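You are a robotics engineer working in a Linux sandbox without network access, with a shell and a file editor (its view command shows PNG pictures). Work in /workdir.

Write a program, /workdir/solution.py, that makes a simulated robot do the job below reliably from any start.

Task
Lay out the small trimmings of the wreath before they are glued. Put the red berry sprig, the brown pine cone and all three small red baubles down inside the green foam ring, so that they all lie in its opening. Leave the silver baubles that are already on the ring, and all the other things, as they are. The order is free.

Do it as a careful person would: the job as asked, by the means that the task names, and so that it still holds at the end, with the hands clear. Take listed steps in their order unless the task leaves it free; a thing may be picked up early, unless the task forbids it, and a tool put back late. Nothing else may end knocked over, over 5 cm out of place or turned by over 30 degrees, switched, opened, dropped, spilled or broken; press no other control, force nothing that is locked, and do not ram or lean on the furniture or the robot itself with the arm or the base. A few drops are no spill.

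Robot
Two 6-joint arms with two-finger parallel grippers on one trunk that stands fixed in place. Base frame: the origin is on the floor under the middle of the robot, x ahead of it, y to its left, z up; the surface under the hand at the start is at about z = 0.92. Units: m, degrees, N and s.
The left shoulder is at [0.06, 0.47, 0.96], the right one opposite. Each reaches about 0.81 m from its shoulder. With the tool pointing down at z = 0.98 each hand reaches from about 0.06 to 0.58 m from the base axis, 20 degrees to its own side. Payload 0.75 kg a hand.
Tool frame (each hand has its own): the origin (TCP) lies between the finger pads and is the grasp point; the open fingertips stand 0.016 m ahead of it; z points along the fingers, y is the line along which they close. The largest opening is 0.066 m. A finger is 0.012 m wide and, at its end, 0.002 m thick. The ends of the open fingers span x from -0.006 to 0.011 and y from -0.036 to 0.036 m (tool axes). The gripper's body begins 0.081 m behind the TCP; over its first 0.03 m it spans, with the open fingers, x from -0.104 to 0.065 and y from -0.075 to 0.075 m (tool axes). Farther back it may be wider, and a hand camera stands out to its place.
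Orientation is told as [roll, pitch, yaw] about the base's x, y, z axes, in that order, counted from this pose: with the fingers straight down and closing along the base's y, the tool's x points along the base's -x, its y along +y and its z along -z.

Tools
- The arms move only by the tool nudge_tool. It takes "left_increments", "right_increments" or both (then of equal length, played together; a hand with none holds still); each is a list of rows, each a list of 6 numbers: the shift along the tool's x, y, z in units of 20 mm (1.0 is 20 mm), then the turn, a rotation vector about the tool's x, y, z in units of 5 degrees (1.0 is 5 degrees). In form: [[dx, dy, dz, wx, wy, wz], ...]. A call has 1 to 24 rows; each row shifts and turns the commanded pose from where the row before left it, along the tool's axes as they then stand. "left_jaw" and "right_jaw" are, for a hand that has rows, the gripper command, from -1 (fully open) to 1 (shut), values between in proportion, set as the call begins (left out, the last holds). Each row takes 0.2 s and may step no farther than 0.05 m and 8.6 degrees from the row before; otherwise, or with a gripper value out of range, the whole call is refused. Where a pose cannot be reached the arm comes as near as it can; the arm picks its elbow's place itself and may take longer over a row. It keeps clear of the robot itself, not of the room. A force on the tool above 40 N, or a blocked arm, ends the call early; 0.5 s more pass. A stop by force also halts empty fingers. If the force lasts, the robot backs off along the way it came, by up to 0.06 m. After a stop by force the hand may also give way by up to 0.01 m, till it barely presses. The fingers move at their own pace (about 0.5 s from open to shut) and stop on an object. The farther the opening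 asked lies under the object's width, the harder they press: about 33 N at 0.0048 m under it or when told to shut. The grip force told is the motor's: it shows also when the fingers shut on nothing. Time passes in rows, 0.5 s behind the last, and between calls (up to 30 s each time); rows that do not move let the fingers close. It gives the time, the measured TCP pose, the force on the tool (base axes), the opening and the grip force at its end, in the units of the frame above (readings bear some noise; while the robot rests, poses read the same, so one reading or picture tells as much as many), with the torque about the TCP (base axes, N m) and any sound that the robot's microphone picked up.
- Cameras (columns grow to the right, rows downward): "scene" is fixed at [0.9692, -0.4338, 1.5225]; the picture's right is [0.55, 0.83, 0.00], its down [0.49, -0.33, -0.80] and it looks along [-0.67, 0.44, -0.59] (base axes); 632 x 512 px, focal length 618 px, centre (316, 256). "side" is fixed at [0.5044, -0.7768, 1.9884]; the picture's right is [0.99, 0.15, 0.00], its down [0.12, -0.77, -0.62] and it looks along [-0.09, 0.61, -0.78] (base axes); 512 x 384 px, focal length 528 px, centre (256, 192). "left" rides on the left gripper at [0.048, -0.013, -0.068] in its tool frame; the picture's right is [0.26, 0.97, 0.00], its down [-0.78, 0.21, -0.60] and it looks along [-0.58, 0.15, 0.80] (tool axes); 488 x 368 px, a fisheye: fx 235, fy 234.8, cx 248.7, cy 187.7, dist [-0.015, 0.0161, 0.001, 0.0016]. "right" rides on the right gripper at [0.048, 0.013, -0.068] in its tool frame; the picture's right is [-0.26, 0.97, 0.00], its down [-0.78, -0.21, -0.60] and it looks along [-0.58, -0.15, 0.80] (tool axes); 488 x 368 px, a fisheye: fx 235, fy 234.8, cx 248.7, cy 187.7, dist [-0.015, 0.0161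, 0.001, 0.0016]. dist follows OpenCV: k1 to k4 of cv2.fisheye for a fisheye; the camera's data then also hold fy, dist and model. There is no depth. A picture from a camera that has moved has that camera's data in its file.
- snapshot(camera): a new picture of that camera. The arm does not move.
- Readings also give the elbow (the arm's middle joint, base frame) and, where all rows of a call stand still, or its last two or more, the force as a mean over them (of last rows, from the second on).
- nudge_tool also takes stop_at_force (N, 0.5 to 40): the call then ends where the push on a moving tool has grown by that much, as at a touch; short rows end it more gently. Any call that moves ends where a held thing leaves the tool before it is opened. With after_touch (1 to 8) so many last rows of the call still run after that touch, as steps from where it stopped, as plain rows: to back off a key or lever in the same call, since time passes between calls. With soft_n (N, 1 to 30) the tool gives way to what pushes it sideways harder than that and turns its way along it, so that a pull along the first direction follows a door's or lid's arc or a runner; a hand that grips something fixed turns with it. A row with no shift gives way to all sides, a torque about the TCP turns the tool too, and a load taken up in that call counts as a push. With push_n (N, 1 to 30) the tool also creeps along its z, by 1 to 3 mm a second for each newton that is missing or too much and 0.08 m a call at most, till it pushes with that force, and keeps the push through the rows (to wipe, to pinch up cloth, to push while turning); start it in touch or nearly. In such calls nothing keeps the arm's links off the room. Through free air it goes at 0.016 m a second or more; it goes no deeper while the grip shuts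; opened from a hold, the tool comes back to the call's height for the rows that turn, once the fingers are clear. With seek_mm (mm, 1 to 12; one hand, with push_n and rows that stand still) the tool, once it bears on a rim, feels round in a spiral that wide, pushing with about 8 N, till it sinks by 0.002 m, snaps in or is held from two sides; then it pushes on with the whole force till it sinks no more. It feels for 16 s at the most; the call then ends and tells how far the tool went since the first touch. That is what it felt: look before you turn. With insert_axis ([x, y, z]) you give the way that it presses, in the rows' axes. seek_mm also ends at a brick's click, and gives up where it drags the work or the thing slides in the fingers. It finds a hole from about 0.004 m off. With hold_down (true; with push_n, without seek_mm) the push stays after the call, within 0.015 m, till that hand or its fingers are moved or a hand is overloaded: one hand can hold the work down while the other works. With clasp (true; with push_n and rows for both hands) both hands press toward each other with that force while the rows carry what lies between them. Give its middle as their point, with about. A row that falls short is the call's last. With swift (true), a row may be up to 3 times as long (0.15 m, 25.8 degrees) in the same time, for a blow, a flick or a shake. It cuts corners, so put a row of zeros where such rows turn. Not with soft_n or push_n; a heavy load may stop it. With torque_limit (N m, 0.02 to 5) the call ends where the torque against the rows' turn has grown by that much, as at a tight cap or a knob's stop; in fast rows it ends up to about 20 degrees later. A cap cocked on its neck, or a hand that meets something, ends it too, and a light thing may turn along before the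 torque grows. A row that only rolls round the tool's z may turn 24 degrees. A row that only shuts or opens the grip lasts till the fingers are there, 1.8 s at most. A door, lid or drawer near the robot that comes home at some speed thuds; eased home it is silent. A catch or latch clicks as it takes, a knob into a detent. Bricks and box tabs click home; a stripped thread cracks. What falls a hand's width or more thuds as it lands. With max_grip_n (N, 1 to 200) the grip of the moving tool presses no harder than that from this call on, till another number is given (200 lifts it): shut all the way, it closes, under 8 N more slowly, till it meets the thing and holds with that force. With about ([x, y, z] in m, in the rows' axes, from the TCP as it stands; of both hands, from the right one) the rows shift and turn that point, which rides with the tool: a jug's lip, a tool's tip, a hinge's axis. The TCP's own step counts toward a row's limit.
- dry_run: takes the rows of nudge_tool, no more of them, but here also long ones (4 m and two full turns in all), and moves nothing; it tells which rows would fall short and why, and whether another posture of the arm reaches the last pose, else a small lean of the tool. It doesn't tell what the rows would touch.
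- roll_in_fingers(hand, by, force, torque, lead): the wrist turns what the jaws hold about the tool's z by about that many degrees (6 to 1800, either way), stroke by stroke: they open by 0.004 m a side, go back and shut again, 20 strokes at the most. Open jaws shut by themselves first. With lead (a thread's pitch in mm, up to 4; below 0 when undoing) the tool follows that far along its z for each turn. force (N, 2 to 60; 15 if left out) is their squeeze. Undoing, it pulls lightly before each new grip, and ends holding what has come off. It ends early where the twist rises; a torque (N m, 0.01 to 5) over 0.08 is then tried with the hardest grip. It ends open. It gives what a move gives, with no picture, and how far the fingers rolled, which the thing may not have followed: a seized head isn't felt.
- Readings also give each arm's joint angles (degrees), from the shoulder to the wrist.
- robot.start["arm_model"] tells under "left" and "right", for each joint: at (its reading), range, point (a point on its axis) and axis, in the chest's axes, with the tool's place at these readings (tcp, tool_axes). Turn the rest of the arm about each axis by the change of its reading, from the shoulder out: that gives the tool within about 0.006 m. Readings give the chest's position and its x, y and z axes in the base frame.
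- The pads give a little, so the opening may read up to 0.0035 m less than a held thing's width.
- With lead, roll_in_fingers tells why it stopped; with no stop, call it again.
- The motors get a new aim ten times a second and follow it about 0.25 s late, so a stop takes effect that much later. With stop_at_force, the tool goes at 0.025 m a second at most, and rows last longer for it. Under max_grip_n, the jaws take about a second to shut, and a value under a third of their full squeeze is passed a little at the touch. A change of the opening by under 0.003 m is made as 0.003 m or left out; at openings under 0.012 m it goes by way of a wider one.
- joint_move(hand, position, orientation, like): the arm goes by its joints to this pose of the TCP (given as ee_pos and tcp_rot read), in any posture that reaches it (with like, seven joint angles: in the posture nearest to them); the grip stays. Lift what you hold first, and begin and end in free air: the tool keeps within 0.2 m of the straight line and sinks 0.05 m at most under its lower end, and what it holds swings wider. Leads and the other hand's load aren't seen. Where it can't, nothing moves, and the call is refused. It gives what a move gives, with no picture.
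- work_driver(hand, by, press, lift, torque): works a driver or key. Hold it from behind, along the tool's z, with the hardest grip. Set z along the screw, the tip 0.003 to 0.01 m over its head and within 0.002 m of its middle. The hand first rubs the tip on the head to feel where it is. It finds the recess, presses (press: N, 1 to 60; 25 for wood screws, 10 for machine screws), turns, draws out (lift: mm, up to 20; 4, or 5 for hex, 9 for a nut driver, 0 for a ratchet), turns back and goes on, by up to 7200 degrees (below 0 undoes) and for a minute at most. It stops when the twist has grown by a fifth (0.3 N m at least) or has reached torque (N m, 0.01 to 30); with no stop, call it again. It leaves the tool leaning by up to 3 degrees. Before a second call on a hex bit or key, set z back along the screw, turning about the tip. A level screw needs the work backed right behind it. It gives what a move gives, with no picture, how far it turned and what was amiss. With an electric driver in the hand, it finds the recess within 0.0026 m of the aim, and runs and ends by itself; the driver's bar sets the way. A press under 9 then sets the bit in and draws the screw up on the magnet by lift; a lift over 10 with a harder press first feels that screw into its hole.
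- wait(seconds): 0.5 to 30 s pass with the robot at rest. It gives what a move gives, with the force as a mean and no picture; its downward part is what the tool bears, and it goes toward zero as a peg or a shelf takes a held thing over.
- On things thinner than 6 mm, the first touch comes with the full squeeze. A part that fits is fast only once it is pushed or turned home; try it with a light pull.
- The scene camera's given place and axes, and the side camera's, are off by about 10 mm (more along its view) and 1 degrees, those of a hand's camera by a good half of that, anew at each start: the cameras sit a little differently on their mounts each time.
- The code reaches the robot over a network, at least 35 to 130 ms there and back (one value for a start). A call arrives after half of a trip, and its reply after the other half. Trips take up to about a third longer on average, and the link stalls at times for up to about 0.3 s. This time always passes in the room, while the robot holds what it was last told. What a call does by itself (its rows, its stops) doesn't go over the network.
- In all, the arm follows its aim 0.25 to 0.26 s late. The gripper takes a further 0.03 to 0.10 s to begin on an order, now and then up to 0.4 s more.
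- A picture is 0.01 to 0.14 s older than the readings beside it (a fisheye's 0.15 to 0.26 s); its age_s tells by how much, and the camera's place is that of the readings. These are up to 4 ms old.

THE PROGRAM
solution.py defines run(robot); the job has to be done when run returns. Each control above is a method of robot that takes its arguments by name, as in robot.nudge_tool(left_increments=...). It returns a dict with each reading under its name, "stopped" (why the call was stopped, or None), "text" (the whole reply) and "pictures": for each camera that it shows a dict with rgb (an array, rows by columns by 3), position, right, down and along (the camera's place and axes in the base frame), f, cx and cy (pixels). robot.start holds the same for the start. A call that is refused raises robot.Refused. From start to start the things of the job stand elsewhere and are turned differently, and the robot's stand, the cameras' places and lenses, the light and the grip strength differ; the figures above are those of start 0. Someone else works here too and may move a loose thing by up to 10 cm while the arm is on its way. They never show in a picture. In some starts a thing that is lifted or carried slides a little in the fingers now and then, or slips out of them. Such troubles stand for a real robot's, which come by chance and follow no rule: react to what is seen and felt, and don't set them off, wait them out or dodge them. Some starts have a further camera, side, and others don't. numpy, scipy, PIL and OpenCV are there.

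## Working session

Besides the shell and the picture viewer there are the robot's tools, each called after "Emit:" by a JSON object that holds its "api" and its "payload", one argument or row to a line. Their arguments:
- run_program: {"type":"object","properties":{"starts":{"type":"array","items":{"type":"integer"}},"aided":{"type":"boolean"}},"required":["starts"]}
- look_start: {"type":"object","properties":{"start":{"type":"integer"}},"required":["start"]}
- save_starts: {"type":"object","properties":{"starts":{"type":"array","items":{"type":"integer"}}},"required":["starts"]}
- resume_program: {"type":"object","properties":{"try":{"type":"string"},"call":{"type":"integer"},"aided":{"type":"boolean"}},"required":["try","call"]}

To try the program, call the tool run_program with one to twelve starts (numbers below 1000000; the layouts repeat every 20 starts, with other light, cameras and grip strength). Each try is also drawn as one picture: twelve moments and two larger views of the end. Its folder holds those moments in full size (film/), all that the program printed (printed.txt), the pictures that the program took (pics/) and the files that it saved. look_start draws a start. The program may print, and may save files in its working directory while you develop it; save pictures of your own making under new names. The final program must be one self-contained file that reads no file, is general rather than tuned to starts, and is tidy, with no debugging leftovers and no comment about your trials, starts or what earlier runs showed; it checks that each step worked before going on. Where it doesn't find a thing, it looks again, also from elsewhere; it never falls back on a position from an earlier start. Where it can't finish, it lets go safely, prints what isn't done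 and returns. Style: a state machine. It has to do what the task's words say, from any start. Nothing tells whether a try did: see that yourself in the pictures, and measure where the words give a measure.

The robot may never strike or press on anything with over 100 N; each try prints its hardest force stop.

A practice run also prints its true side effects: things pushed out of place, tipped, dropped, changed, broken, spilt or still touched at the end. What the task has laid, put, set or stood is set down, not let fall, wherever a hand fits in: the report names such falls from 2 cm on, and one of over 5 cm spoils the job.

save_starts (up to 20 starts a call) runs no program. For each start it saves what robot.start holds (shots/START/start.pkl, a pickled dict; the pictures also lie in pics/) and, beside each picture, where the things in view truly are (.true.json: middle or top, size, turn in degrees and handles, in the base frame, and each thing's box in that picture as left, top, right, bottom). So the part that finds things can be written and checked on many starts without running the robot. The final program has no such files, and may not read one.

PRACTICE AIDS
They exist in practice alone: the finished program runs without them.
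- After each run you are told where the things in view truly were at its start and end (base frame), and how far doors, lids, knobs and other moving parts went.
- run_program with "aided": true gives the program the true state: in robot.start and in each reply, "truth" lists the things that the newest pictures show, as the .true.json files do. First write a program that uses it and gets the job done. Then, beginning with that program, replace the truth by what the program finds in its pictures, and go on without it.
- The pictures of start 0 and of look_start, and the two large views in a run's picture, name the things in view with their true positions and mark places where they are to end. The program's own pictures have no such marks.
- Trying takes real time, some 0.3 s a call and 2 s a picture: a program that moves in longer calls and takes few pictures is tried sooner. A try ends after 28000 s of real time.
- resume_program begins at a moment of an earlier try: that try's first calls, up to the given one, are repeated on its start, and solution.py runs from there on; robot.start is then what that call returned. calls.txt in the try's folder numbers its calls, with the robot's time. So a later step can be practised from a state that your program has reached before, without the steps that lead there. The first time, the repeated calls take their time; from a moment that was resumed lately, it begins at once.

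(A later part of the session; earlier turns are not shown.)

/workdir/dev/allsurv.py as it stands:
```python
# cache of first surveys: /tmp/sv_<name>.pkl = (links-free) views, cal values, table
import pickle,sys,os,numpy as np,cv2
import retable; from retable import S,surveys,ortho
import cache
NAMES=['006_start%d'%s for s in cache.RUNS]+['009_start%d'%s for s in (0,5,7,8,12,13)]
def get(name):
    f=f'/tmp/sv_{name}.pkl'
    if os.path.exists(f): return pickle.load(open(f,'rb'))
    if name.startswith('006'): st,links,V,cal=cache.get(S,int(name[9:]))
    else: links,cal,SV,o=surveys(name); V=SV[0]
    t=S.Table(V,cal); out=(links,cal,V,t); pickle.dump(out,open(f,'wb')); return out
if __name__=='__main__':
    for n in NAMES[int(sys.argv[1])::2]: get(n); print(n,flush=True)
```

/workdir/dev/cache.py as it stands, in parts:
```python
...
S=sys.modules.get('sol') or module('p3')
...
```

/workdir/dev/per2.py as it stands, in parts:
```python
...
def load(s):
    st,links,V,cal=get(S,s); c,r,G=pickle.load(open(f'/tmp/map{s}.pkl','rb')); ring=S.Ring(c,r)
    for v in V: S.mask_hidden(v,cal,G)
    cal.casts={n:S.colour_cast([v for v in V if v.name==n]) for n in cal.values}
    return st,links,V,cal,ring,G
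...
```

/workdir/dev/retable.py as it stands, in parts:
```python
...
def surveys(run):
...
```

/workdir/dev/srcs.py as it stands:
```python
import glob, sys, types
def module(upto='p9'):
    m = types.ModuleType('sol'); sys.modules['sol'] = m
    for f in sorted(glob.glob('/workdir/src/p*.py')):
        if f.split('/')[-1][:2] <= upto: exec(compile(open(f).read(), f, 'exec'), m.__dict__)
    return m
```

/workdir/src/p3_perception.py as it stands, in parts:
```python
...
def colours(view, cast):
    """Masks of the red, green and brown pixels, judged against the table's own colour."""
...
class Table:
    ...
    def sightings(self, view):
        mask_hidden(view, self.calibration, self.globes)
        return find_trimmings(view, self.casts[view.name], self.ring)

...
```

Emit:
{"api": "run_program", "payload": {
  "starts": [5,7,18,14,17,6],
  "aided": true
}}

```text
start 5: the program ran to its end; ended at 907 s after 338 calls; force stops 0; side effects: none; picture: runs/011_start5/film.png
truly, at the start (base frame, m): berry pick middle [0.387, 0.441, 0.932], turned -179.0 degrees; foam wreath ring middle [0.447, 0.158, 0.936], turned 90.0 degrees; wired pine cone middle [0.342, -0.182, 0.942], turned 134.0 degrees; small matt bauble middle [0.32, -0.06, 0.941], turned 90.0 degrees; small matt bauble middle [0.377, 0.376, 0.941], turned -125.0 degrees; small matt bauble middle [0.471, -0.198, 0.941], turned -171.0 degrees; large glitter bauble middle [0.391, -0.518, 0.978], turned -41.0 degrees; large shiny bauble middle [0.391, -0.41, 0.978], turned -155.0 degrees; large matt bauble middle [0.358, 0.079, 0.982], turned -6.0 degrees; large matt bauble middle [0.391, -0.301, 0.978], turned 90.0 degrees; divided bauble box middle [0.445, -0.41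, 0.945], turned 90.0 degrees; medium glitter bauble middle [0.5, -0.519, 0.97], turned -57.0 degrees; medium shiny gold bauble middle [0.5, -0.41, 0.97], turned -172.0 degrees; large matt bauble middle [0.546, 0.277, 0.995], turned 51.0 degrees; medium matt bauble middle [0.5, -0.302, 0.97], turned 74.0 degrees; hot glue stick middle [0.598, -0.478, 0.923], turned 4.0 degrees
truly, at the end (base frame, m): berry pick middle [0.417, 0.185, 0.932], turned -179.0 degrees; foam wreath ring middle [0.447, 0.158, 0.936], turned 90.0 degrees; wired pine cone middle [0.464, 0.103, 0.94], turned 83.0 degrees; small matt bauble middle [0.435, 0.244, 0.941], turned 135.0 degrees; small matt bauble middle [0.378, 0.22, 0.941], turned -95.0 degrees; small matt bauble middle [0.518, 0.195, 0.941], turned -141.0 degrees; large shiny bauble middle [0.391, -0.41, 0.978], turned -155.0 degrees; large matt bauble middle [0.391, -0.301, 0.978], turned 90.0 degrees; large glitter bauble middle [0.391, -0.518, 0.978], turned -41.0 degrees; divided bauble box middle [0.445, -0.41, 0.945], turned 90.0 degrees; medium shiny gold bauble middle [0.5, -0.41, 0.97], turned -172.0 degrees; medium matt bauble middle [0.5, -0.302, 0.97], turned 74.0 degrees; medium glitter bauble middle [0.5, -0.519, 0.97], turned -57.0 degrees; large matt bauble middle [0.546, 0.277, 0.995], turned 51.0 degrees; hot glue stick middle [0.529, 0.424, 0.923], turned -92.0 degrees; large matt bauble middle [0.358, 0.079, 0.982], turned -6.0 degrees
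truly, parts that move: bauble hook turns from -118 (shut) to 118 (open) degrees: 65.2 at the start, 65.2 to 118 on the way, 118 at the end; bauble hook turns from -118 (shut) to 118 (open) degrees: 118 at the start, 118 to 118 on the way, 118 at the end; bauble hook turns from -118 (shut) to 118 (open) degrees: 118 at the start, 118 to 118 on the way, 118 at the end; bauble hook turns from -118 (shut) to 118 (open) degrees: 118 at the start, 118 to 118 on the way, 118 at the end; bauble hook turns from -118 (shut) to 118 (open) degrees: 82.1 at the start, 82.1 to 82.1 on the way, 82.1 at the end; bauble hook turns from -118 (shut) to 118 (open) degrees: 65.2 at the start, 65.2 to 65.2 on the way, 65.2 at the end
Done: all five trimmings lie inside the ring.

start 7: the program ran to its end; ended at 451 s after 186 calls; force stops 0; side effects: none; picture: runs/011_start7/film.png
truly, at the start (base frame, m): berry pick middle [0.441, 0.326, 0.932], turned 90.0 degrees; foam wreath ring middle [0.497, 0.058, 0.936], turned 90.0 degrees; wired pine cone middle [0.476, -0.18, 0.942], turned -37.0 degrees; small matt bauble middle [0.37, -0.16, 0.941], turned 90.0 degrees; small matt bauble middle [0.4, 0.26, 0.941], turned 90.0 degrees; small matt bauble middle [0.643, -0.222, 0.941], turned -40.0 degrees; large matt bauble middle [0.408, -0.021, 0.982], turned -6.0 degrees; large matt bauble middle [0.596, 0.177, 0.995], turned 51.0 degrees; large matt bauble middle [0.441, -0.401, 0.978], turned 90.0 degrees; hot glue stick middle [0.592, 0.282, 0.923], turned -85.0 degrees; hot glue stick middle [0.579, 0.324, 0.923], turned -92.0 degrees; hot glue stick middle [0.616, 0.268, 0.923], turned -84.0 degrees; hooked medium shiny bauble middle [0.644, -0.066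, 0.958], turned -168.0 degrees; medium matt bauble middle [0.55, -0.402, 0.97], turned 74.0 degrees
truly, at the end (base frame, m): berry pick middle [0.479, 0.133, 0.932], turned -180.0 degrees; foam wreath ring middle [0.497, 0.058, 0.936], turned 90.0 degrees; wired pine cone middle [0.56, 0.02, 0.943], turned -111.0 degrees; small matt bauble middle [0.483, 0.068, 0.941], turned 45.0 degrees; small matt bauble middle [0.424, 0.1, 0.941], turned 30.0 degrees; small matt bauble middle [0.511, -0.047, 0.941], turned 50.0 degrees; large matt bauble middle [0.441, -0.401, 0.978], turned 90.0 degrees; large shiny bauble middle [0.441, -0.51, 0.978], turned -155.0 degrees; large glitter bauble middle [0.441, -0.618, 0.978], turned -41.0 degrees; divided bauble box middle [0.495, -0.51, 0.945], turned 90.0 degrees; medium matt bauble middle [0.55, -0.402, 0.97], turned 74.0 degrees; medium shiny gold bauble middle [0.55, -0.51, 0.97], turned -172.0 degrees
truly, parts that move: bauble hook turns from -118 (shut) to 118 (open) degrees: 118 at the start, 118 to 118 on the way, 118 at the end; bauble hook turns from -118 (shut) to 118 (open) degrees: 118 at the start, 118 to 118 on the way, 118 at the end; bauble hook turns from -118 (shut) to 118 (open) degrees: 118 at the start, 82.1 to 118 on the way, 118 at the end
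Done: all five trimmings lie inside the ring.

start 18: the program ran to its end; ended at 455 s after 189 calls; force stops 0; side effects: none; picture: runs/011_start18/film.png
truly, at the start (base frame, m): berry pick middle [0.441, 0.326, 0.932], turned 90.0 degrees; foam wreath ring middle [0.497, 0.058, 0.936], turned 90.0 degrees; wired pine cone middle [0.496, -0.186, 0.942], turned 146.0 degrees; small matt bauble middle [0.37, -0.16, 0.941], turned 90.0 degrees; small matt bauble middle [0.385, 0.343, 0.941], turned 93.0 degrees; small matt bauble middle [0.544, -0.292, 0.941], turned 69.0 degrees; large matt bauble middle [0.408, -0.021, 0.982], turned -6.0 degrees; large matt bauble middle [0.596, 0.178, 0.995], turned 51.0 degrees; large matt bauble middle [0.441, -0.401, 0.978], turned 90.0 degrees; hooked medium shiny bauble middle [0.644, -0.066, 0.958], turned -168.0 degrees; hot glue stick middle [0.592, 0.282, 0.923], turned -85.0 degrees; medium matt bauble middle [0.55, -0.401, 0.97], turned 74.0 degrees; hot glue stick middle [0.579, 0.324, 0.923], turned -92.0 degrees; hot glue stick middle [0.616, 0.268, 0.923], turned -84.0 degrees
truly, at the end (base frame, m): berry pick middle [0.431, 0.074, 0.932], turned -59.0 degrees; foam wreath ring middle [0.497, 0.058, 0.936], turned 90.0 degrees; wired pine cone middle [0.538, 0.035, 0.941], turned -146.0 degrees; small matt bauble middle [0.512, 0.091, 0.941], turned 75.0 degrees; small matt bauble middle [0.475, 0.14, 0.941], turned 93.0 degrees; small matt bauble middle [0.523, -0.03, 0.941], turned -157.0 degrees; large matt bauble middle [0.441, -0.401, 0.978], turned 90.0 degrees; large shiny bauble middle [0.441, -0.51, 0.978], turned -155.0 degrees; large glitter bauble middle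 [0.441, -0.618, 0.978], turned -41.0 degrees; divided bauble box middle [0.495, -0.51, 0.945], turned 90.0 degrees; medium matt bauble middle [0.55, -0.401, 0.97], turned 74.0 degrees; medium shiny gold bauble middle [0.55, -0.51, 0.97], turned -172.0 degrees; medium glitter bauble middle [0.55, -0.618, 0.97], turned -57.0 degrees
truly, parts that move: bauble hook turns from -118 (shut) to 118 (open) degrees: 118 at the start, 118 to 118 on the way, 118 at the end; bauble hook turns from -118 (shut) to 118 (open) degrees: 118 at the start, 118 to 118 on the way, 118 at the end; bauble hook turns from -118 (shut) to 118 (open) degrees: 118 at the start, 65.2 to 118 on the way, 118 at the end; bauble hook turns from -118 (shut) to 118 (open) degrees: 82.1 at the start, 82.1 to 82.1 on the way, 82.1 at the end; bauble hook turns from -118 (shut) to 118 (open) degrees: 65.2 at the start, 65.2 to 65.2 on the way, 65.2 at the end
Done: all five trimmings lie inside the ring.

start 14: the program ran to its end; ended at 838 s after 331 calls; force stops 0; side effects: none; picture: runs/011_start14/film.png
truly, at the start (base frame, m): berry pick middle [0.491, 0.226, 0.932], turned 90.0 degrees; foam wreath ring middle [0.547, -0.042, 0.936], turned 90.0 degrees; wired pine cone middle [0.632, -0.296, 0.942], turned -155.0 degrees; small matt bauble middle [0.42, -0.26, 0.941], turned 90.0 degrees; small matt bauble middle [0.45, 0.16, 0.941], turned 90.0 degrees; small matt bauble middle [0.582, -0.387, 0.941], turned -103.0 degrees; large matt bauble middle [0.458, -0.121, 0.982], turned -6.0 degrees; large matt bauble middle [0.646, 0.078, 0.995], turned 51.0 degrees; large matt bauble middle [0.491, -0.501, 0.978], turned 90.0 degrees; hooked medium shiny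 bauble middle [0.694, -0.166, 0.958], turned -168.0 degrees; hot glue stick middle [0.642, 0.182, 0.923], turned -85.0 degrees; hot glue stick middle [0.629, 0.224, 0.923], turned -92.0 degrees
truly, at the end (base frame, m): berry pick middle [0.483, -0.031, 0.932], turned -47.0 degrees; foam wreath ring middle [0.547, -0.042, 0.936], turned 90.0 degrees; wired pine cone middle [0.602, -0.112, 0.942], turned -138.0 degrees; small matt bauble middle [0.621, -0.046, 0.941], turned 119.0 degrees; small matt bauble middle [0.501, 0.05, 0.941], turned 180.0 degrees; small matt bauble middle [0.558, 0.037, 0.941], turned -28.0 degrees; large matt bauble middle [0.491, -0.501, 0.978], turned 90.0 degrees; large shiny bauble middle [0.491, -0.61, 0.978], turned -155.0 degrees; large matt bauble middle [0.458, -0.121, 0.982], turned -6.0 degrees; medium matt bauble middle [0.6, -0.501, 0.97], turned 74.0 degrees
truly, parts that move: bauble hook turns from -118 (shut) to 118 (open) degrees: 118 at the start, 118 to 118 on the way, 118 at the end; bauble hook turns from -118 (shut) to 118 (open) degrees: 118 at the start, 118 to 118 on the way, 118 at the end; bauble hook turns from -118 (shut) to 118 (open) degrees: 118 at the start, 118 to 118 on the way, 118 at the end; bauble hook turns from -118 (shut) to 118 (open) degrees: 42.5 at the start, 42.5 to 42.5 on the way, 42.5 at the end
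Done: all five trimmings lie inside the ring.

start 17: the program ran to its end; ended at 497 s after 196 calls; force stops 0; side effects: none; picture: runs/011_start17/film.png
truly, at the start (base frame, m): berry pick middle [0.491, 0.226, 0.932], turned 90.0 degrees; foam wreath ring middle [0.547, -0.042, 0.936], turned 90.0 degrees; wired pine cone middle [0.579, -0.274, 0.942], turned -103.0 degrees; small matt bauble middle [0.42, -0.26, 0.941], turned 90.0 degrees; small matt bauble middle [0.45, 0.16, 0.941], turned 90.0 degrees; small matt bauble middle [0.716, -0.283, 0.941], turned 14.0 degrees; large matt bauble middle [0.458, -0.121, 0.982], turned -6.0 degrees
truly, at the end (base frame, m): berry pick middle [0.493, -0.029, 0.932], turned 121.0 degrees; foam wreath ring middle [0.547, -0.042, 0.936], turned 90.0 degrees; wired pine cone middle [0.498, 0.029, 0.942], turned -141.0 degrees; small matt bauble middle [0.577, -0.13, 0.941], turned 165.0 degrees; small matt bauble middle [0.565, -0.007, 0.941], turned 44.0 degrees; small matt bauble middle [0.625, -0.083, 0.941], turned 28.0 degrees; large matt bauble middle [0.491, -0.501, 0.978], turned 90.0 degrees; large shiny bauble middle [0.491, -0.61, 0.978], turned -155.0 degrees; large matt bauble middle [0.458, -0.121, 0.982], turned -6.0 degrees
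truly, parts that move: bauble hook turns from -118 (shut) to 118 (open) degrees: 118 at the start, 118 to 118 on the way, 118 at the end; bauble hook turns from -118 (shut) to 118 (open) degrees: 118 at the start, 118 to 118 on the way, 118 at the end; bauble hook turns from -118 (shut) to 118 (open) degrees: 118 at the start, 118 to 118 on the way, 118 at the end
Done: all five trimmings lie inside the ring.

start 6: the program ran to its end; ended at 1311 s after 464 calls; force stops 0; side effects: none; picture: runs/011_start6/film.png
truly, at the start (base frame, m): berry pick middle [0.402, 0.315, 0.932], turned 91.0 degrees; foam wreath ring middle [0.447, 0.058, 0.936], turned 90.0 degrees; wired pine cone middle [0.392, -0.282, 0.942], turned 98.0 degrees; small matt bauble middle [0.32, -0.16, 0.941], turned 90.0 degrees; small matt bauble middle [0.35, 0.26, 0.941], turned 90.0 degrees; small matt bauble middle [0.464, -0.24, 0.941], turned 142.0 degrees; large matt bauble middle [0.358, -0.021, 0.982], turned -6.0 degrees; large matt bauble middle [0.546, 0.177, 0.995], turned 51.0 degrees; large matt bauble middle [0.391, -0.401, 0.978], turned 90.0 degrees; hot glue stick middle [0.542, 0.282, 0.923], turned -85.0 degrees; hooked medium shiny bauble middle [0.594, -0.066, 0.958], turned -168.0 degrees; medium matt bauble middle [0.5, -0.402, 0.97], turned 74.0 degrees; hot glue stick middle [0.529, 0.324, 0.923], turned -92.0 degrees; hot glue stick middle [0.566, 0.268, 0.923], turned -84.0 degrees; large shiny bauble middle [0.391, -0.51, 0.978], turned -155.0 degrees
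truly, at the end (base frame, m): berry pick middle [0.452, 0.128, 0.932], turned 166.0 degrees; foam wreath ring middle [0.447, 0.058, 0.936], turned 90.0 degrees; wired pine cone middle [0.392, -0.282, 0.942], turned 98.0 degrees; small matt bauble middle [0.443, 0.054, 0.941], turned 60.0 degrees; small matt bauble middle [0.368, 0.102, 0.941], turned 45.0 degrees; small matt bauble middle [0.464, -0.24, 0.941], turned 142.0 degrees; large matt bauble middle [0.391, -0.401, 0.978], turned 90.0 degrees; large shiny bauble middle [0.391, -0.51, 0.978], turned -155.0 degrees; large glitter bauble middle [0.391, -0.618, 0.978], turned -41.0 degrees; divided bauble box middle [0.445, -0.51, 0.945], turned 90.0 degrees; medium matt bauble middle [0.5, -0.402, 0.97], turned 74.0 degrees; medium shiny gold bauble middle [0.5, -0.51, 0.97], turned -172.0 degrees; medium glitter bauble middle [0.5, -0.619, 0.97], turned -57.0 degrees; hot glue stick middle [0.529, 0.324, 0.923], turned -92.0 degrees; hot glue stick middle [0.542, 0.282, 0.923], turned -85.0 degrees; large matt bauble middle [0.546, 0.177, 0.995], turned 51.0 degrees
truly, parts that move: bauble hook turns from -118 (shut) to 118 (open) degrees: 118 at the start, 118 to 118 on the way, 118 at the end; bauble hook turns from -118 (shut) to 118 (open) degrees: 118 at the start, 118 to 118 on the way, 118 at the end; bauble hook turns from -118 (shut) to 118 (open) degrees: 118 at the start, 65.2 to 118 on the way, 118 at the end; bauble hook turns from -118 (shut) to 118 (open) degrees: 118 at the start, 118 to 118 on the way, 118 at the end
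Not done; not seen inside the ring: 1 x red bauble, 1 x pine cone
```

```bash
cd /workdir && cat > dev/sm.py <<'EOF'
import sys,re
# compact story of runs
for run in sys.argv[1:]:
    out=[]; state=''
    for l in open(f'/workdir/runs/{run}/debug.txt'):
        w=l.split()
        if re.match(r'\d+ [A-Z_]+$',l):
            state=w[1]
            if state in('SURVEY','HITCH','RECOVER'): out.append('%s@%s'%(state[:3],w[0]))
        elif w[0] in('left','right'):
            m=re.match(r'\s*(\w)\w+ (\w)\w+ \w+ \[(.*?)\] -> \[(.*?)\] grip \[(.*?)\] cost (.*)',l)
            f=lambda s:','.join('%.0f'%(float(x)*100) for x in s.split())
            out.append('| %s%s %s>%s t%s c%s'%(m[1].upper(),m[2],f(m[3]),f(m[4]),'/'.join(x[:-1] for x in m[5].split()),m[6]))
        elif w[0].startswith('[('): out.append(''.join(re.findall(r"\('(\w)'",l)))
        elif w[0]=='seen':
            x=[float(v) for v in re.findall(r'-?[\d.]+',l)]
            if abs(x[0])>4 or abs(x[1])>4 or abs(x[2])>12: out.append('seen(%.0f,%.0f,%.0f)'%tuple(x))
        elif w[0]=='not': out.append('NOTSEEN')
        elif w[0]=='STOP': out.append('STOP(%s)'%('slip' if 'left the tool' in l else 'force' if '40 N' in l else l[20:90]))
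        elif w[0]=='shut': out.append('w'+w[-2][:2]+('' if max(abs(float(v)) for v in w[2:5])<3.5 else '(%s,%s,%s)'%tuple(w[2:5])))
        elif w[0]=='path': out.append('h%.0f'%max(float(v) for v in re.search(r'\[(.*?)\]',l)[1].split()))
        elif w[0]=='fold' and out[-1]!='fold': out.append('fold')
        elif w[0]=='open':
            if max(abs(float(v)) for v in w[2:5])>3.5: out.append('open(%s,%s,%s)'%tuple(w[2:5]))
        elif w[0]=='placed':
            x=[float(v) for v in re.findall(r'-?[\d.]+',l)]
            if w[1]!='True' or abs(x[0])>6 or abs(x[1])>6 or x[3]!=5: out.append('placed%s(%.0f,%.0f,%.0f)n%d'%(w[1][0],*x))
    print(run[4:],' '.join(out))
EOF
python3 dev/sm.py 011_start{5,7,18,14,17,6}
```

```text
start5 SUR@0 rrrpb | Rr 47,-20>42,-10 t11/180 c0.02 w33 h37 | Rp 35,-19>32,-16 t11/180 c0.47 w38 h44 | Lr 38,37>38,22 t0/0 c0.02 w32 h53 | Lr 32,-6>44,24 t26/0 c0.11 w33 h76 | Lr 42,-11>52,19 t38/0 c0.32 w33 h93 | Lp 31,-16>47,8 t38/0 c0.39 NOTSEEN REC@346 SUR@352 rrrpb | Lp 32,-16>47,8 t38/0 c0.34 NOTSEEN REC@446 SUR@452 rrrpb | Lp 32,-16>47,8 t38/0 c0.39 NOTSEEN REC@547 SUR@553 rrrpb | Lp 32,-16>47,8 t38/0 c0.33 NOTSEEN REC@641 SUR@647 rrrpb | Lp 32,-16>47,8 t38/0 c0.34 w39 h77 placedT(-11,0,28)n5 | Lb 40,44>43,18 t11/180 c0.19 w25 h69 SUR@833 rrrpb
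start7 SUR@0 rrrpb | Rp 47,-18>57,2 t44/-15 c1.15 w41 h60 fold | Rr 37,-16>36,-15 t11/0 c0.10 w32 h37 | Rr 64,-22>51,-5 t32/0 c1.28 w33 h77 | Lr 36,-15>49,6 t44/0 c0.49 w30 fold h124 | Lr 40,26>43,10 t11/30 c0.17 w33 h53 | Lb 44,32>49,13 t19/180 c0.12 w25 h85 SUR@378 rrrpb
start18 SUR@0 rrrpb | Rr 36,-16>34,-15 t0/0 c0.21 w33 h37 | Lr 34,-15>51,8 t44/0 c0.33 w33 fold h124 | Lr 39,34>47,13 t11/-15 c0.05 w33 h53 | Lb 44,31>43,7 t19/0 c0.13 w25 h93 | Rp 50,-20>56,2 t44/-15 c0.94 w40 h61 placedT(-17,7,-14)n5 | Rr 53,-30>52,-4 t32/15 c0.62 w33 h53 SUR@379 rrrpb
start14 SUR@0 rrrpb | Rr 42,-26>62,-5 t44/0 c0.54 w32 h53 fold | Rp 64,-30>61,-11 t26/0 c0.56 w37 h53 open(-1.1,3.6,-2.6) fold | Rr 58,-39>56,4 t44/0 c0.60 w31 h93 fold | Lr 45,16>50,5 t19/-15 c0.55 w33 h53 | Lb 49,22>47,-2 t26/0 c0.33 REC@321 SUR@327 rrrpb | Lb 49,22>47,-2 t26/0 c0.32 REC@424 SUR@430 rrrpb | Lb 49,22>47,-2 t26/0 c0.32 w0.(0.8,0.2,4.9) REC@531 SUR@537 rrrpb | Lb 50,20>47,-2 t26/0 c0.34 w0.(-0.1,1.0,8.4) REC@637 SUR@643 rrrpb | Lb 50,20>47,-2 t26/0 c0.34 w25(-0.3,0.7,5.3) h69 open(0.5,1.2,9.8) SUR@768 rrrpb
start17 SUR@0 rrrpb | Rr 72,-28>63,-8 t38/0 c0.48 w33 h61 | Rr 42,-26>58,-13 t32/15 c0.70 w33 h53 open(-0.5,-0.1,-3.9) fold | Lr 45,16>57,-1 t44/15 c0.54 w33 h52 open(0.6,2.6,-5.0) placedT(-2,3,0)n4 SUR@231 rrrpb | Lb 49,22>50,-4 t32/0 c0.31 w25 h85 | Rp 58,-26>51,4 t32/0 c0.57 w38 h85 fold SUR@421 rrrpb
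start6 SUR@0 rrrpb | Lr 32,-16>45,5 t44/-15 c0.58 w33 fold h101 | Rp 40,-30>53,4 t38/-15 c0.60 NOTSEEN REC@151 SUR@157 rrrpb | Rp 40,-30>53,4 t38/-15 c0.61 NOTSEEN REC@244 SUR@251 rrrpb | Rp 40,-30>53,4 t38/-15 c0.62 NOTSEEN REC@330 SUR@337 rrrpb | Rp 40,-30>53,4 t38/-15 c0.59 NOTSEEN REC@423 SUR@429 rrrpb | Rp 40,-30>53,4 t38/-15 c0.59 NOTSEEN REC@515 SUR@521 rrrpb | Rp 40,-30>53,4 t38/-15 c0.59 NOTSEEN REC@601 SUR@608 rrrpb | Lr 36,26>38,10 t11/15 c0.37 w33 h53 | Lb 41,30>46,12 t26/0 c0.09 w24 h93 | Rp 40,-30>53,4 t38/-15 c0.61 NOTSEEN REC@774 SUR@780 rrrpb | Rp 40,-30>53,4 t38/-15 c0.61 NOTSEEN REC@861 SUR@867 rrrpb | Rp 40,-30>53,4 t38/-15 c0.61 NOTSEEN REC@947 SUR@954 rrrpb | Rp 40,-30>53,4 t38/-15 c0.59 NOTSEEN REC@1030 SUR@1036 rrrpb | Rp 40,-30>53,4 t38/-15 c0.60 NOTSEEN REC@1120 SUR@1126 rrrpb | Rp 40,-30>53,4 t38/-15 c0.61 NOTSEEN REC@1210 SUR@1216 rrrpb | Rp 40,-30>53,4 t38/-15 c0.61 NOTSEEN REC@1300 SUR@1306
```

```bash
cd /workdir && sed -n '/^2[0-9][0-9] CHOOSE/,$p' runs/011_start14/debug.txt | grep -A14 'berry sprig' | grep -v "SURVEY\|CHOOSE\|\[(" | cut -c1-120 | sed -n '1,12p;25,37p;49,70p'; tail -22 runs/011_start14/debug.txt | cut -c1-120; cd dev; cat > nots.py <<'EOF'
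from allsurv import *
ims=[]
for run,t0,t1 in (('011_start6',120,152),('011_start5',320,347),('011_start5',700,760)):
    links,cal,SV,other=surveys(run); t=get(run)[3]; t.calibration=cal
    for v in [v for v in other if v.on_hand and t0<v.time<=t1 and v.tag=='APPROACH'][-2:]:
        f=t.sightings(v); red,green,brown=S.colours(v,t.casts[v.name])
        print(run,v.time,[(x.kind.name[0],x.centre[:2].round(3).tolist(),round(float(x.score),2)) for x in f])
        im=v.rgb.astype(np.uint8).copy(); cv2.drawContours(im,cv2.findContours((v.clear>0).astype(np.uint8),1,1)[0],-1,(0,255,255),1)
        m=(np.dstack([red,green,brown])*255).astype(np.uint8); ims.append(np.vstack([im,m])[:,60:430])
cv2.imwrite('a.png',np.hstack(ims)[...,::-1])
EOF
python3 nots.py
```

```text
    left berry sprig [0.488 0.218] -> [ 0.474 -0.024] grip [26.  0.] cost 0.33
295 APPROACH
      seen [ 0.2 -0.5] -1
      try    err  -2.7   1.8   0.4 lag   5  -3 -11 lead -2.2 F 26 z  -5 s 22 w 65.8 0N 
      seen [ 0.4 -0.5] 0
310 GRASP
      try    err  -0.0  -0.4   1.7 lag   3  -3 -12 lead -2.5 F  5 z   3 s 22 w 49.7 0N 
      try    err   0.0  -0.5   1.0 lag   3  -2 -13 lead -2.8 F  7 z   6 s 26 w 49.7 0N 
      try    err   1.2  -1.9   1.4 lag   2  -1   6 lead  0.2 F 31 z   3 s 30 w 49.7 0N 
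      try    err   0.5   0.7  13.4 lag   2  -2   8 lead  0.3 F 27 z   1 s 32 w 49.7 0N 
      try    err  -1.0   0.8  12.2 lag   3  -2  -7 lead -1.8 F  2 z   0 s 33 w 49.7 0N 
321 RECOVER
    left berry sprig [0.489 0.218] -> [ 0.474 -0.024] grip [26.  0.] cost 0.32
479 APPROACH
      seen [-0.3 -0.7] 0
      try    err  -2.6  -0.5   2.8 lag   5  -3 -10 lead -2.6 F 27 z  -4 s 23 w 65.8 0N 
      seen [ 0.2 -0.5] 1
516 GRASP
      try    err  -0.4  -1.1   2.6 lag   4  -2 -12 lead -2.5 F  8 z   2 s 22 w 49.7 0N 
      try    err   1.3   0.1   2.1 lag   2  -2 -14 lead -2.3 F  8 z   6 s 24 w 49.7 0N 
      try    err  -0.7  -0.6  11.0 lag   4  -2   7 lead  0.0 F 32 z   3 s 32 w 49.7 0N 
      try    err  -0.3  -0.0   9.9 lag   4  -2  -4 lead -1.4 F 17 z  -5 s 32 w 49.7 0N 
      try    err   0.2   0.3   6.9 lag   4  -2 -11 lead -2.4 F 14 z  -1 s 32 w 49.7 0N 
      shut   err   0.8   0.2   4.9 lag   3  -2  -9 lead -1.9 F  4 z   3 s 32 w 0.0 18N 
531 RECOVER
      try    err  -0.4   1.4   3.1 lag   2  -2  -2 lead -1.1 F 21 z   4 s 27 w 50.9 0N 
      try    err  -0.6   1.5   4.8 lag   3  -4  -6 lead -2.0 F 26 z  -6 s 26 w 50.9 0N 
      shut   err  -0.1   1.0   8.4 lag   2  -3 -10 lead -1.9 F 22 z  -3 s 25 w 0.0 6N 
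637 RECOVER
--
    left berry sprig [0.5   0.202] -> [ 0.474 -0.024] grip [26.  0.] cost 0.34
690 APPROACH
      seen [-0.3 -0.8] 0
      try    err  -2.7  -1.1   2.4 lag   5  -3 -11 lead -2.2 F 27 z  -6 s 21 w 66.0 0N 
      seen [-0.  -0.8] 1
722 GRASP
      try    err   0.4  -1.5   4.0 lag   3  -2 -15 lead -2.3 F  5 z   5 s 21 w 50.9 0N 
      try    err   0.8  -0.8  -1.0 lag   2  -1 -14 lead -2.2 F  3 z   3 s 22 w 50.9 0N 
      try    err  -1.4   1.2  -1.5 lag   4  -2 -12 lead -2.6 F 11 z   1 s 23 w 50.9 0N 
      try    err   1.6  -1.1   2.0 lag   2  -1 -14 lead -2.1 F  8 z   6 s 23 w 50.9 0N 
      try    err   0.1   0.3  -3.2 lag   3  -2   3 lead -0.2 F 22 z   1 s 25 w 50.9 0N 
      try    err  -0.2   0.5   4.0 lag   3  -2   9 lead  0.1 F 34 z   2 s 26 w 50.9 0N 
      shut   err  -0.3   0.7   5.3 lag   3  -2   8 lead -0.1 F 17 z   0 s 26 w 25.0 11N 
738 LIFT
      lift   err   0.0   0.1  16.3 lag   2  -1   9 lead  0.4 F 13 z  -2 s 21 w 25.0 11N 
      try    err   1.6  -1.1   2.0 lag   2  -1 -14 lead -2.1 F  8 z   6 s 23 w 50.9 0N 
      try    err   0.1   0.3  -3.2 lag   3  -2   3 lead -0.2 F 22 z   1 s 25 w 50.9 0N 
      try    err  -0.2   0.5   4.0 lag   3  -2   9 lead  0.1 F 34 z   2 s 26 w 50.9 0N 
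      shut   err  -0.3   0.7   5.3 lag   3  -2   8 lead -0.1 F 17 z   0 s 26 w 25.0 11N 
738 LIFT
      lift   err   0.0   0.1  16.3 lag   2  -1   9 lead  0.4 F 13 z  -2 s 21 w 25.0 11N 
740 CARRY
      path z [36. 44. 44. 52. 60. 69. 69. 69. 69. 53. 45.] len 0.22
      carry  err  -1.1   3.5  19.7 lag   1  -6 -18 lead -2.4 F  9 z   7 s 23 w 25.0 11N 
749 SET_DOWN
      try    err  -0.6  -1.0  -2.9 lag   4  -5 -12 lead -2.3 F 31 z  -5 s 20 w 24.7 11N 
      try    err  -0.3  -2.0   0.9 lag   4  -3  15 lead  0.5 F  8 z  -8 s 21 w 24.7 11N 
      try    err  -1.1  -0.5   4.8 lag   5  -2  10 lead  0.0 F 35 z   5 s 25 w 24.7 11N 
      try    err   0.6   1.1   4.5 lag   4  -3   4 lead -0.9 F  5 z  -5 s 26 w 24.7 10N 
      try    err   1.0   0.9   8.9 lag   3  -4  -4 lead -1.6 F 22 z  -6 s 24 w 24.7 11N 
759 RELEASE
      open   err   0.5   1.2   9.8 lag   4  -4  -5 lead -1.6 F  6 z  -0 s 24 w 38.9 0N 
      placed True [ 1. -3.] 2 5
768 CHOOSE
768 SURVEY
    [('r', 0.618, -0.049, 0), ('r', 0.499, 0.048, 0), ('r', 0.556, 0.034, 0), ('p', 0.608, -0.108, 43), ('b', 0.477, -0.
817 CHOOSE
011_start6 151.0 [('r', [0.466, -0.244], 0.93)]
011_start5 340.7 []
011_start5 345.6 []
011_start5 733.4 [('p', [0.309, -0.162], 0.64)]
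011_start5 738.2 []
```

View /workdir/dev/a.png

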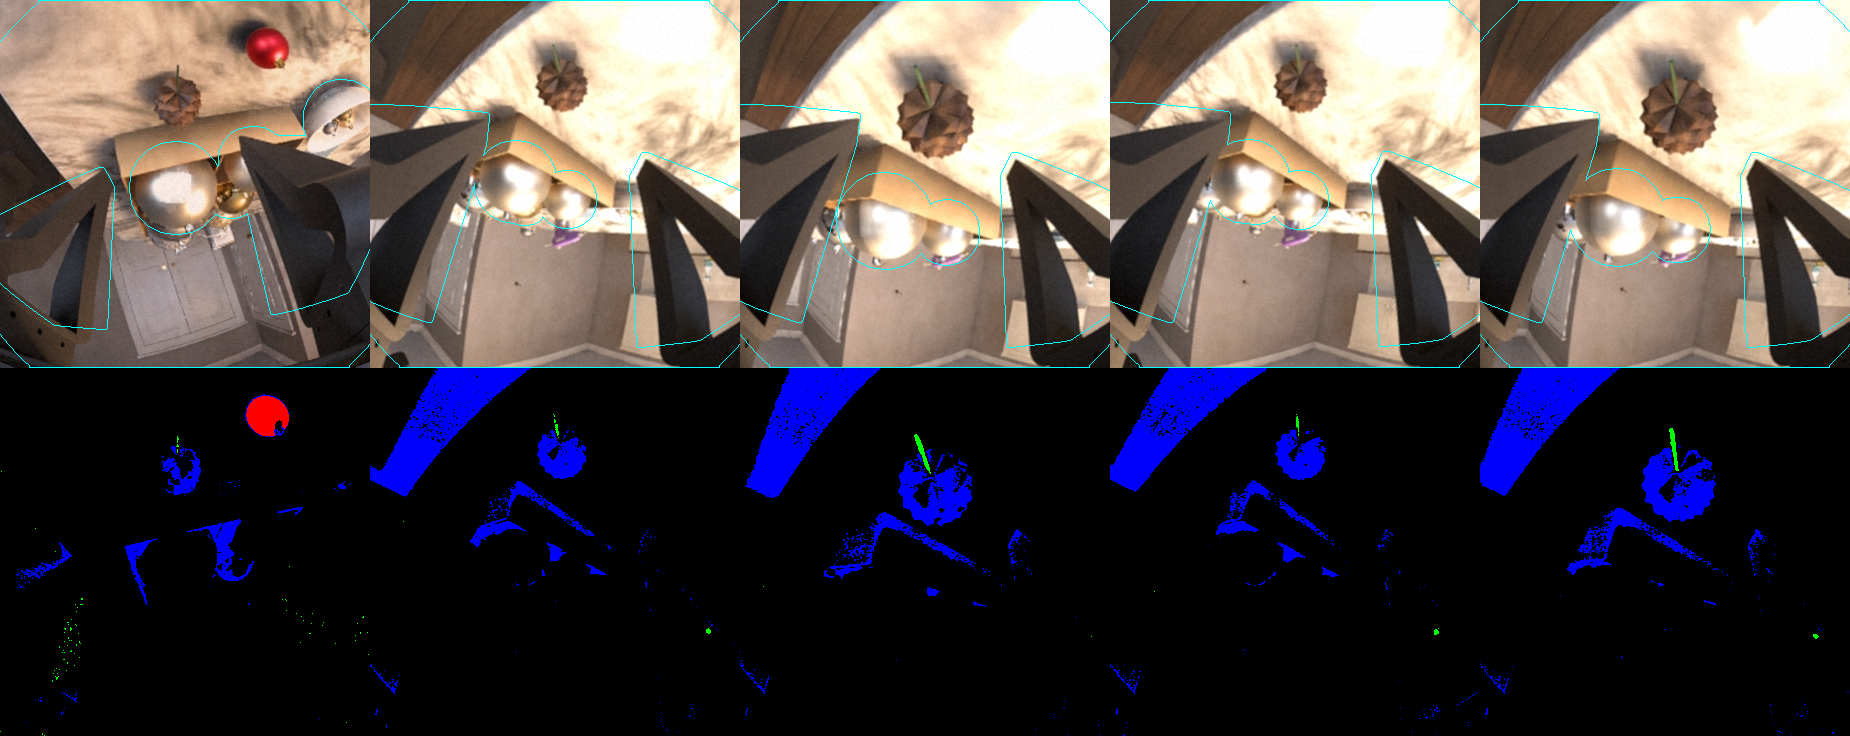

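```bash
cd /workdir/dev && cat joints.py leads.py
```

```text
import pickle,sys,numpy as np
from srcs import module
S=module('p2'); from scipy.spatial.transform import Rotation as Rot
def q3(link,p,R):
    e,w=link.joints(p,R); a=e-link.shoulder; b=w-e
    el=lambda v:np.arctan2(v[2],np.hypot(v[0],v[1]))
    out=S.heading(link.bearing(w)); t=np.arctan2(R[2,2],R[:,2]@out)
    return np.degrees([link.bearing(w),el(a),el(b)-el(a),t-el(b)])
def calls(run):
    L=pickle.load(open(f'/workdir/runs/{run}/log.pkl','rb')); st=L[0][2]
    links={h:S.Linkage(st,h) for h in S.HANDS}; cmd={h:S.read_tool(st,h) for h in S.HANDS}
    for name,k,r,_ in L[1:]:
        if not name.startswith('nudge'): continue
        h='left' if 'left_increments' in k else 'right'; p,R=cmd[h]; Q=[q3(links[h],p,R)]; P=[p]
        for row in k[h+'_increments']:
            p=p+R@np.array(row[:3])*.02; R=R@Rot.from_rotvec(np.radians(np.array(row[3:])*5)).as_matrix(); Q.append(q3(links[h],p,R)); P.append(p)
        rp,rR=S.read_tool(r,h); cmd[h]=(p,R) if not r['stopped'] else (rp,rR)
        yield name.split(':')[1],h,links[h],np.array(Q),np.array(P),q3(links[h],rp,rR),rp,rR,r,k
if __name__=='__main__':
  a,b=float(sys.argv[2]),float(sys.argv[3])
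  for tag,h,link,Q,P,q,rp,rR,r,k in calls(sys.argv[1]):
    if a<=r['time_s']<=b and np.abs(Q[-1]-Q[0]).max()>.01:
        F=np.array(r[h+'_ft_force']); out=S.heading(np.radians(q[0]))
        print('%.0f %-8s%s n%2d dq'%(r['time_s'],tag,h[0],len(Q)-3),(Q[-1]-Q[0])[1:].round(1),'last',(Q[-3]-Q[-5])[1:].round(1),'e',(q-Q[-1])[1:].round(1),'el%.0f'%q[2],'dz%.0f'%((rp-P[-1])[2]*1000),'Fr%.0f z%.0f'%(F@out,F[2]),'STOP' if r['stopped'] else '')
import pickle,sys,glob,numpy as np
from srcs import module
S=module('p2'); from scipy.spatial.transform import Rotation as Rot
def jq(link,a,b):
    (p,R),(p2,R2)=a,b
    pm=(p+p2)/2; rv=Rot.from_matrix(R2@R.T).as_rotvec(); Rm=S.turn(rv/2)@R
    J=np.array([np.r_[np.cross(ax,pm-pt),ax] for ax,pt in link.screws(pm,Rm)]).T
    return np.degrees(np.linalg.lstsq(J,np.r_[p2-p,rv],rcond=1e-3)[0])
def data(run):
    L=pickle.load(open(f'/workdir/runs/{run}/log.pkl','rb')); st=L[0][2]
    links={h:S.Linkage(st,h) for h in S.HANDS}; cmd={h:S.read_tool(st,h) for h in S.HANDS}; last=st
    for name,k,r,_ in L[1:]:
        if not name.startswith('nudge'): continue
        for h in S.HANDS:
            if h+'_increments' not in k: continue
            p,R=cmd[h]; dq=[]
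            for row in k[h+'_increments']:
                p2=p+R@np.array(row[:3])*.02; R2=R@Rot.from_rotvec(np.radians(np.array(row[3:])*5)).as_matrix(); dq.append(jq(links[h],(p,R),(p2,R2))); p,R=p2,R2
            rd=S.read_tool(r,h); bad=r['stopped'] or any('out of reach' in x for x in r); cmd[h]=(p,R) if not bad else rd
            if not bad: yield name.split(':')[1],h,np.array(dq),jq(links[h],rd,(p,R)),S.norm((links[h].joints(*rd)[1]-links[h].shoulder)[:2]),jq(links[h],S.read_tool(last,h),rd),r
        last=r
if __name__=='__main__':
  for run in sys.argv[1:]:
    D=list(data(run))
    for h in S.HANDS:
        s=run[-7:]+' '+h[0]
        for j in range(6):
            for sg in(1,-1):
                v=[d[3][j] for d in D if d[1]==h and (sg*d[2][-8:,j]>=-1e-3).all() and sg*d[2][-8:,j].sum()>1.5 and sg*d[5][j]>.5]
                s+=' %5s'%('%.1f'%np.median(v) if v else '-')
            s+=' |'
        print(s)
```

```bash
cd /workdir/dev && python3 joints.py 011_start14 303 322; python3 joints.py 011_start14 722 760; python3 leads.py 011_start{5,7,18,14,17,6} 009_start{0,8,12,13}; python3 - <<'EOF'
import pickle,numpy as np
for r in ('011_start14','011_start7'):
    L=pickle.load(open(f'/workdir/runs/{r}/log.pkl','rb')); st=L[0][2]; m=st['arm_model']['left']
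    print(st['left_joint angles'],{k:np.round(v,4).tolist() for k,v in m.items() if k in('at','point','tcp')},st['left_ee_pos'])
EOF
```

```text
305 APPROACHl n17 dq [ -8.2  -4.  -10.4] last [-0.3 -0.2 -0.4] e [-9.2 10.8 -0.4] el-30 dz-29 Fr5 z6 
310 APPROACHl n13 dq [-5.  -2.5  7.5] last [-0.4 -0.   0.4] e [-10.4  12.9  -2.9] el-31 dz-30 Fr-25 z-5 
314 GRASP   l n 3 dq [-1.1 -0.4  2.4] last [-0.8 -0.3  1.8] e [-10.3  13.1  -2.5] el-31 dz-29 Fr-3 z3 
316 GRASP   l n 5 dq [-1.  -2.5  3.6] last [-0.4 -0.8  1.2] e [-10.   12.7  -2.2] el-34 dz-29 Fr3 z6 
318 GRASP   l n 3 dq [ 2.4 -2.1  2. ] last [ 1.7 -1.6  1.5] e [-12.2  12.7  -2.2] el-36 dz-47 Fr31 z3 
320 GRASP   l n 3 dq [ 2.  -0.4  0.2] last [ 1.5 -0.3  0.2] e [-11.9  11.3  -1.4] el-38 dz-50 Fr27 z1 
321 GRASP   l n 3 dq [-1.7 -0.7  0.3] last [-1.  -0.4  0.2] e [-10.1  11.6  -1.7] el-38 dz-34 Fr-2 z0 
722 APPROACHl n14 dq [-6.1 -1.9  8.1] last [-0.4  0.   0.4] e [-10.5  13.   -2.8] el-31 dz-31 Fr-26 z-6 
727 GRASP   l n 4 dq [-1.3 -0.8  2.2] last [-0.6 -0.4  1.1] e [-10.6  14.1  -3.2] el-30 dz-27 Fr0 z5 
728 GRASP   l n 3 dq [-0.2 -0.5  0.1] last [-0.2 -0.4  0.1] e [-10.7  14.1  -2.9] el-31 dz-28 Fr-2 z3 
730 GRASP   l n 5 dq [-1.8 -0.6  2.6] last [-0.7 -0.2  0.9] e [-10.7  13.9  -3.2] el-32 dz-30 Fr-11 z1 
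732 GRASP   l n 3 dq [-0.2 -1.4  2.2] last [-0.2 -1.   1.6] e [-11.1  15.   -3.8] el-32 dz-28 Fr5 z6 
734 GRASP   l n 3 dq [ 1.6 -0.4  0.1] last [ 1.2 -0.3  0.1] e [-12.5  14.1  -3.2] el-33 dz-45 Fr22 z1 
735 GRASP   l n 3 dq [ 1.2  0.6 -0.4] last [ 0.9  0.4 -0.3] e [-12.6  12.9  -2.5] el-34 dz-50 Fr34 z2 
740 LIFT    l n 4 dq [ 3.3  5.  -6.3] last [ 2.4  1.6 -2.7] e [-12.2  11.6  -1.8] el-30 dz-50 Fr13 z-2 
745 CARRY   l n17 dq [ 4.4  1.  13. ] last [ 0.  -0.   0.7] e [-11.    9.7  -0.6] el-31 dz-47 Fr-7 z-9 
749 CARRY   l n17 dq [-4.6 -3.9 26.4] last [-0.4 -0.2  1.4] e [-10.2  12.9  -2. ] el-32 dz-24 Fr6 z7 
751 SET_DOWNl n 3 dq [-2.7 -0.4  1.6] last [-1.9 -0.7  2.6] e [-10.5  13.2  -2.3] el-32 dz-27 Fr-13 z1 
753 SET_DOWNl n 5 dq [-2.2 -0.1  2.6] last [-0.8 -0.   0.9] e [-11.7  15.3  -3.8] el-30 dz-31 Fr-30 z-5 
755 SET_DOWNl n 3 dq [2.6 0.5 0. ] last [2.  0.3 0. ] e [-13.8  14.3  -3. ] el-30 dz-58 Fr1 z-8 
756 SET_DOWNl n 3 dq [-0.1 -2.3  2.2] last [-0.1 -1.7  1.6] e [-13.1  13.8  -2.6] el-33 dz-53 Fr35 z5 
758 SET_DOWNl n 3 dq [-0.6  0.  -0.1] last [-0.4  0.1 -0.1] e [-12.4  13.4  -2.3] el-33 dz-47 Fr-1 z-5 
759 SET_DOWNl n 3 dq [-0.6  0.4 -0.4] last [-0.4  0.3 -0.3] e [-11.8  14.   -2.7] el-32 dz-38 Fr-21 z-6 
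_start5 l  -0.6  -0.2 |   0.5  -1.1 |   0.2  -0.4 |  -0.1  -0.0 |   0.1  -0.3 |   0.1  -0.4 |
_start5 r  -0.1  -0.6 |  -0.1  -0.9 |   0.5  -0.2 |   0.7   0.4 |   0.0  -0.4 |   0.3  -0.2 |
_start7 l  -0.1  -0.1 |   0.5  -1.4 |   0.3  -0.4 |   0.2   0.2 |  -0.1  -0.3 |   0.2  -0.4 |
_start7 r   0.3   0.5 |   0.5  -1.7 |   0.4  -0.2 |  -0.1  -0.3 |  -0.1  -0.4 |   0.2  -0.2 |
start18 l  -0.5  -0.4 |   0.6  -1.3 |   0.3  -0.5 |   0.7   0.2 |   0.2  -0.2 |  -0.1  -0.5 |
start18 r   0.4  -0.0 |   0.6  -1.5 |   0.2  -0.8 |  -0.2  -0.7 |   0.3  -0.3 |   0.4  -0.1 |
start14 l  -3.6  -0.7 |   2.1   0.5 |  -0.8  -1.0 |   0.9   0.9 |  -0.4  -0.1 |  -0.3  -0.7 |
start14 r   0.2   0.4 |   0.2  -1.6 |  -0.1  -0.7 |  -0.3  -0.5 |   0.4  -0.2 |   0.4  -0.0 |
start17 l   0.4   0.2 |   0.1  -1.1 |   0.1  -0.6 |  -0.2  -0.5 |   0.1  -0.2 |   0.3  -0.1 |
start17 r   0.5   1.2 |   0.2  -1.7 |   0.0  -0.5 |  -0.6  -0.8 |   0.3  -0.3 |   0.5   0.0 |
_start6 l  -1.4  -0.5 |   0.5  -1.4 |   0.1  -0.5 |   0.4   0.3 |   0.4  -0.2 |  -0.1  -0.8 |
_start6 r   0.3   0.3 |   0.4  -1.3 |   0.1  -0.5 |  -0.7  -0.4 |   0.5   0.1 |   0.4  -0.0 |
_start0 l  -1.4  -0.4 |   0.4  -1.4 |   0.3  -0.1 |   0.6   0.8 |   0.0  -0.3 |   0.1  -0.4 |
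_start0 r   0.3   0.1 |   0.4  -1.7 |   0.6  -0.1 |  -0.1  -0.2 |   0.1  -0.5 |   0.4  -0.1 |
_start8 l   0.7   0.1 |   0.1  -1.9 |   0.3  -0.4 |  -0.5  -0.6 |   0.2  -0.5 |   0.4   0.1 |
_start8 r   0.1  -0.1 |   0.5  -1.4 |   0.9   0.6 |   0.2  -0.4 |  -0.3  -0.7 |   0.2  -0.3 |
start12 l  -1.4  -0.4 |   0.6  -1.1 |   0.1  -0.7 |   0.4   0.4 |   0.3  -0.3 |   0.2  -0.4 |
start12 r   0.4   0.7 |   0.4  -1.9 |   0.7   0.1 |  -0.5  -1.1 |  -0.1  -0.6 |   0.9   0.1 |
start13 l  -0.4  -0.3 |   0.4  -1.4 |   0.3  -0.4 |   0.2   0.0 |   0.2  -0.1 |  -0.1  -0.5 |
start13 r   0.3   1.1 |   0.8  -1.0 |   0.2  -0.5 |  -0.2  -0.4 |   0.1  -0.3 |   0.3  -0.0 |
[60.9, 29.4, 0.0, 30.4, -0.1, 121.0, 60.8] {'at': [60.92, 29.41, 0.0, 30.41, -0.06, 120.96, 60.84], 'point': [[0.06, 0.47, -0.0481], [0.06, 0.47, 0.0], [0.06, 0.47, 0.0], [0.1568, 0.2959, 0.2321], [0.2408, 0.1448, 0.3327], [0.2829, 0.0693, 0.3829], [0.2822, 0.0706, 0.2782]], 'tcp': [0.2818, 0.0718, 0.1832]} [0.2816, 0.072, 1.1432]
[50.0, 9.3, 0.0, 61.9, 0.1, 109.6, 49.9] {'at': [49.96, 9.25, 0.0, 61.86, 0.11, 109.6, 49.91], 'point': [[0.06, 0.47, -0.048], [0.06, 0.47, 0.0], [0.06, 0.47, 0.0], [0.1288, 0.3881, 0.2865], [0.2506, 0.2432, 0.3513], [0.3115, 0.1708, 0.3836], [0.3105, 0.1717, 0.2789]], 'tcp': [0.3097, 0.1725, 0.1839]} [0.3098, 0.1724, 1.1437]
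```

```bash
cd /workdir/dev && python3 - <<'EOF'
import pickle,glob,numpy as np
for f in sorted(glob.glob('/workdir/runs/01[1]_start*/log.pkl')+glob.glob('/workdir/runs/009_start*/log.pkl')):
    L=pickle.load(open(f,'rb')); n=0
    for name,k,r,_ in L[1:]:
        ks=[x for x in r if 'reach' in x]
        if ks:
            n+=1
            if n<3: print(f[14:-8],name,r['time_s'],{x:r[x] for x in ks},len(k.get('left_increments',k.get('right_increments'))))
    base=set(L[1][2]); print(f[14:-8],n,{x[:70] for _,k,r,_ in L[1:] for x in r}-base-{'truth','pictures'})
EOF
```

```text
009_start0 0 {"right joints allow a turn about the tool's z of", 'taken'}
009_start12 0 {"right joints allow a turn about the tool's z of", 'taken'}
009_start13 0 {"right joints allow a turn about the tool's z of", 'taken'}
009_start5 0 {'heard', "right joints allow a turn about the tool's z of", 'taken', 'stopped in row 12 (left hand)'}
009_start7 0 {'stopped in row 4 (right hand)', 'stops so far', 'heard', "right joints allow a turn about the tool's z of", 'taken', 'stopped in row 3 (right hand)'}
009_start8 0 {"right joints allow a turn about the tool's z of", 'taken'}
011_start14 nudge_tool:SURVEY 2.1 {'left hand out of reach, approached as far as the arm can': 'row 7 (row 7: joint 5 at its end (1 is at the shoulder); short by 0.016 m and 0.0 degrees)'} 13
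011_start14 1 {"right joints allow a turn about the tool's z of", 'left_mean force', 'taken', 'right_mean force'}
011_start17 0 {"right joints allow a turn about the tool's z of", 'taken'}
011_start18 0 {"right joints allow a turn about the tool's z of", 'taken'}
011_start5 0 {"right joints allow a turn about the tool's z of", 'taken'}
011_start6 0 {"right joints allow a turn about the tool's z of", 'taken'}
011_start7 0 {"right joints allow a turn about the tool's z of", 'taken'}
```

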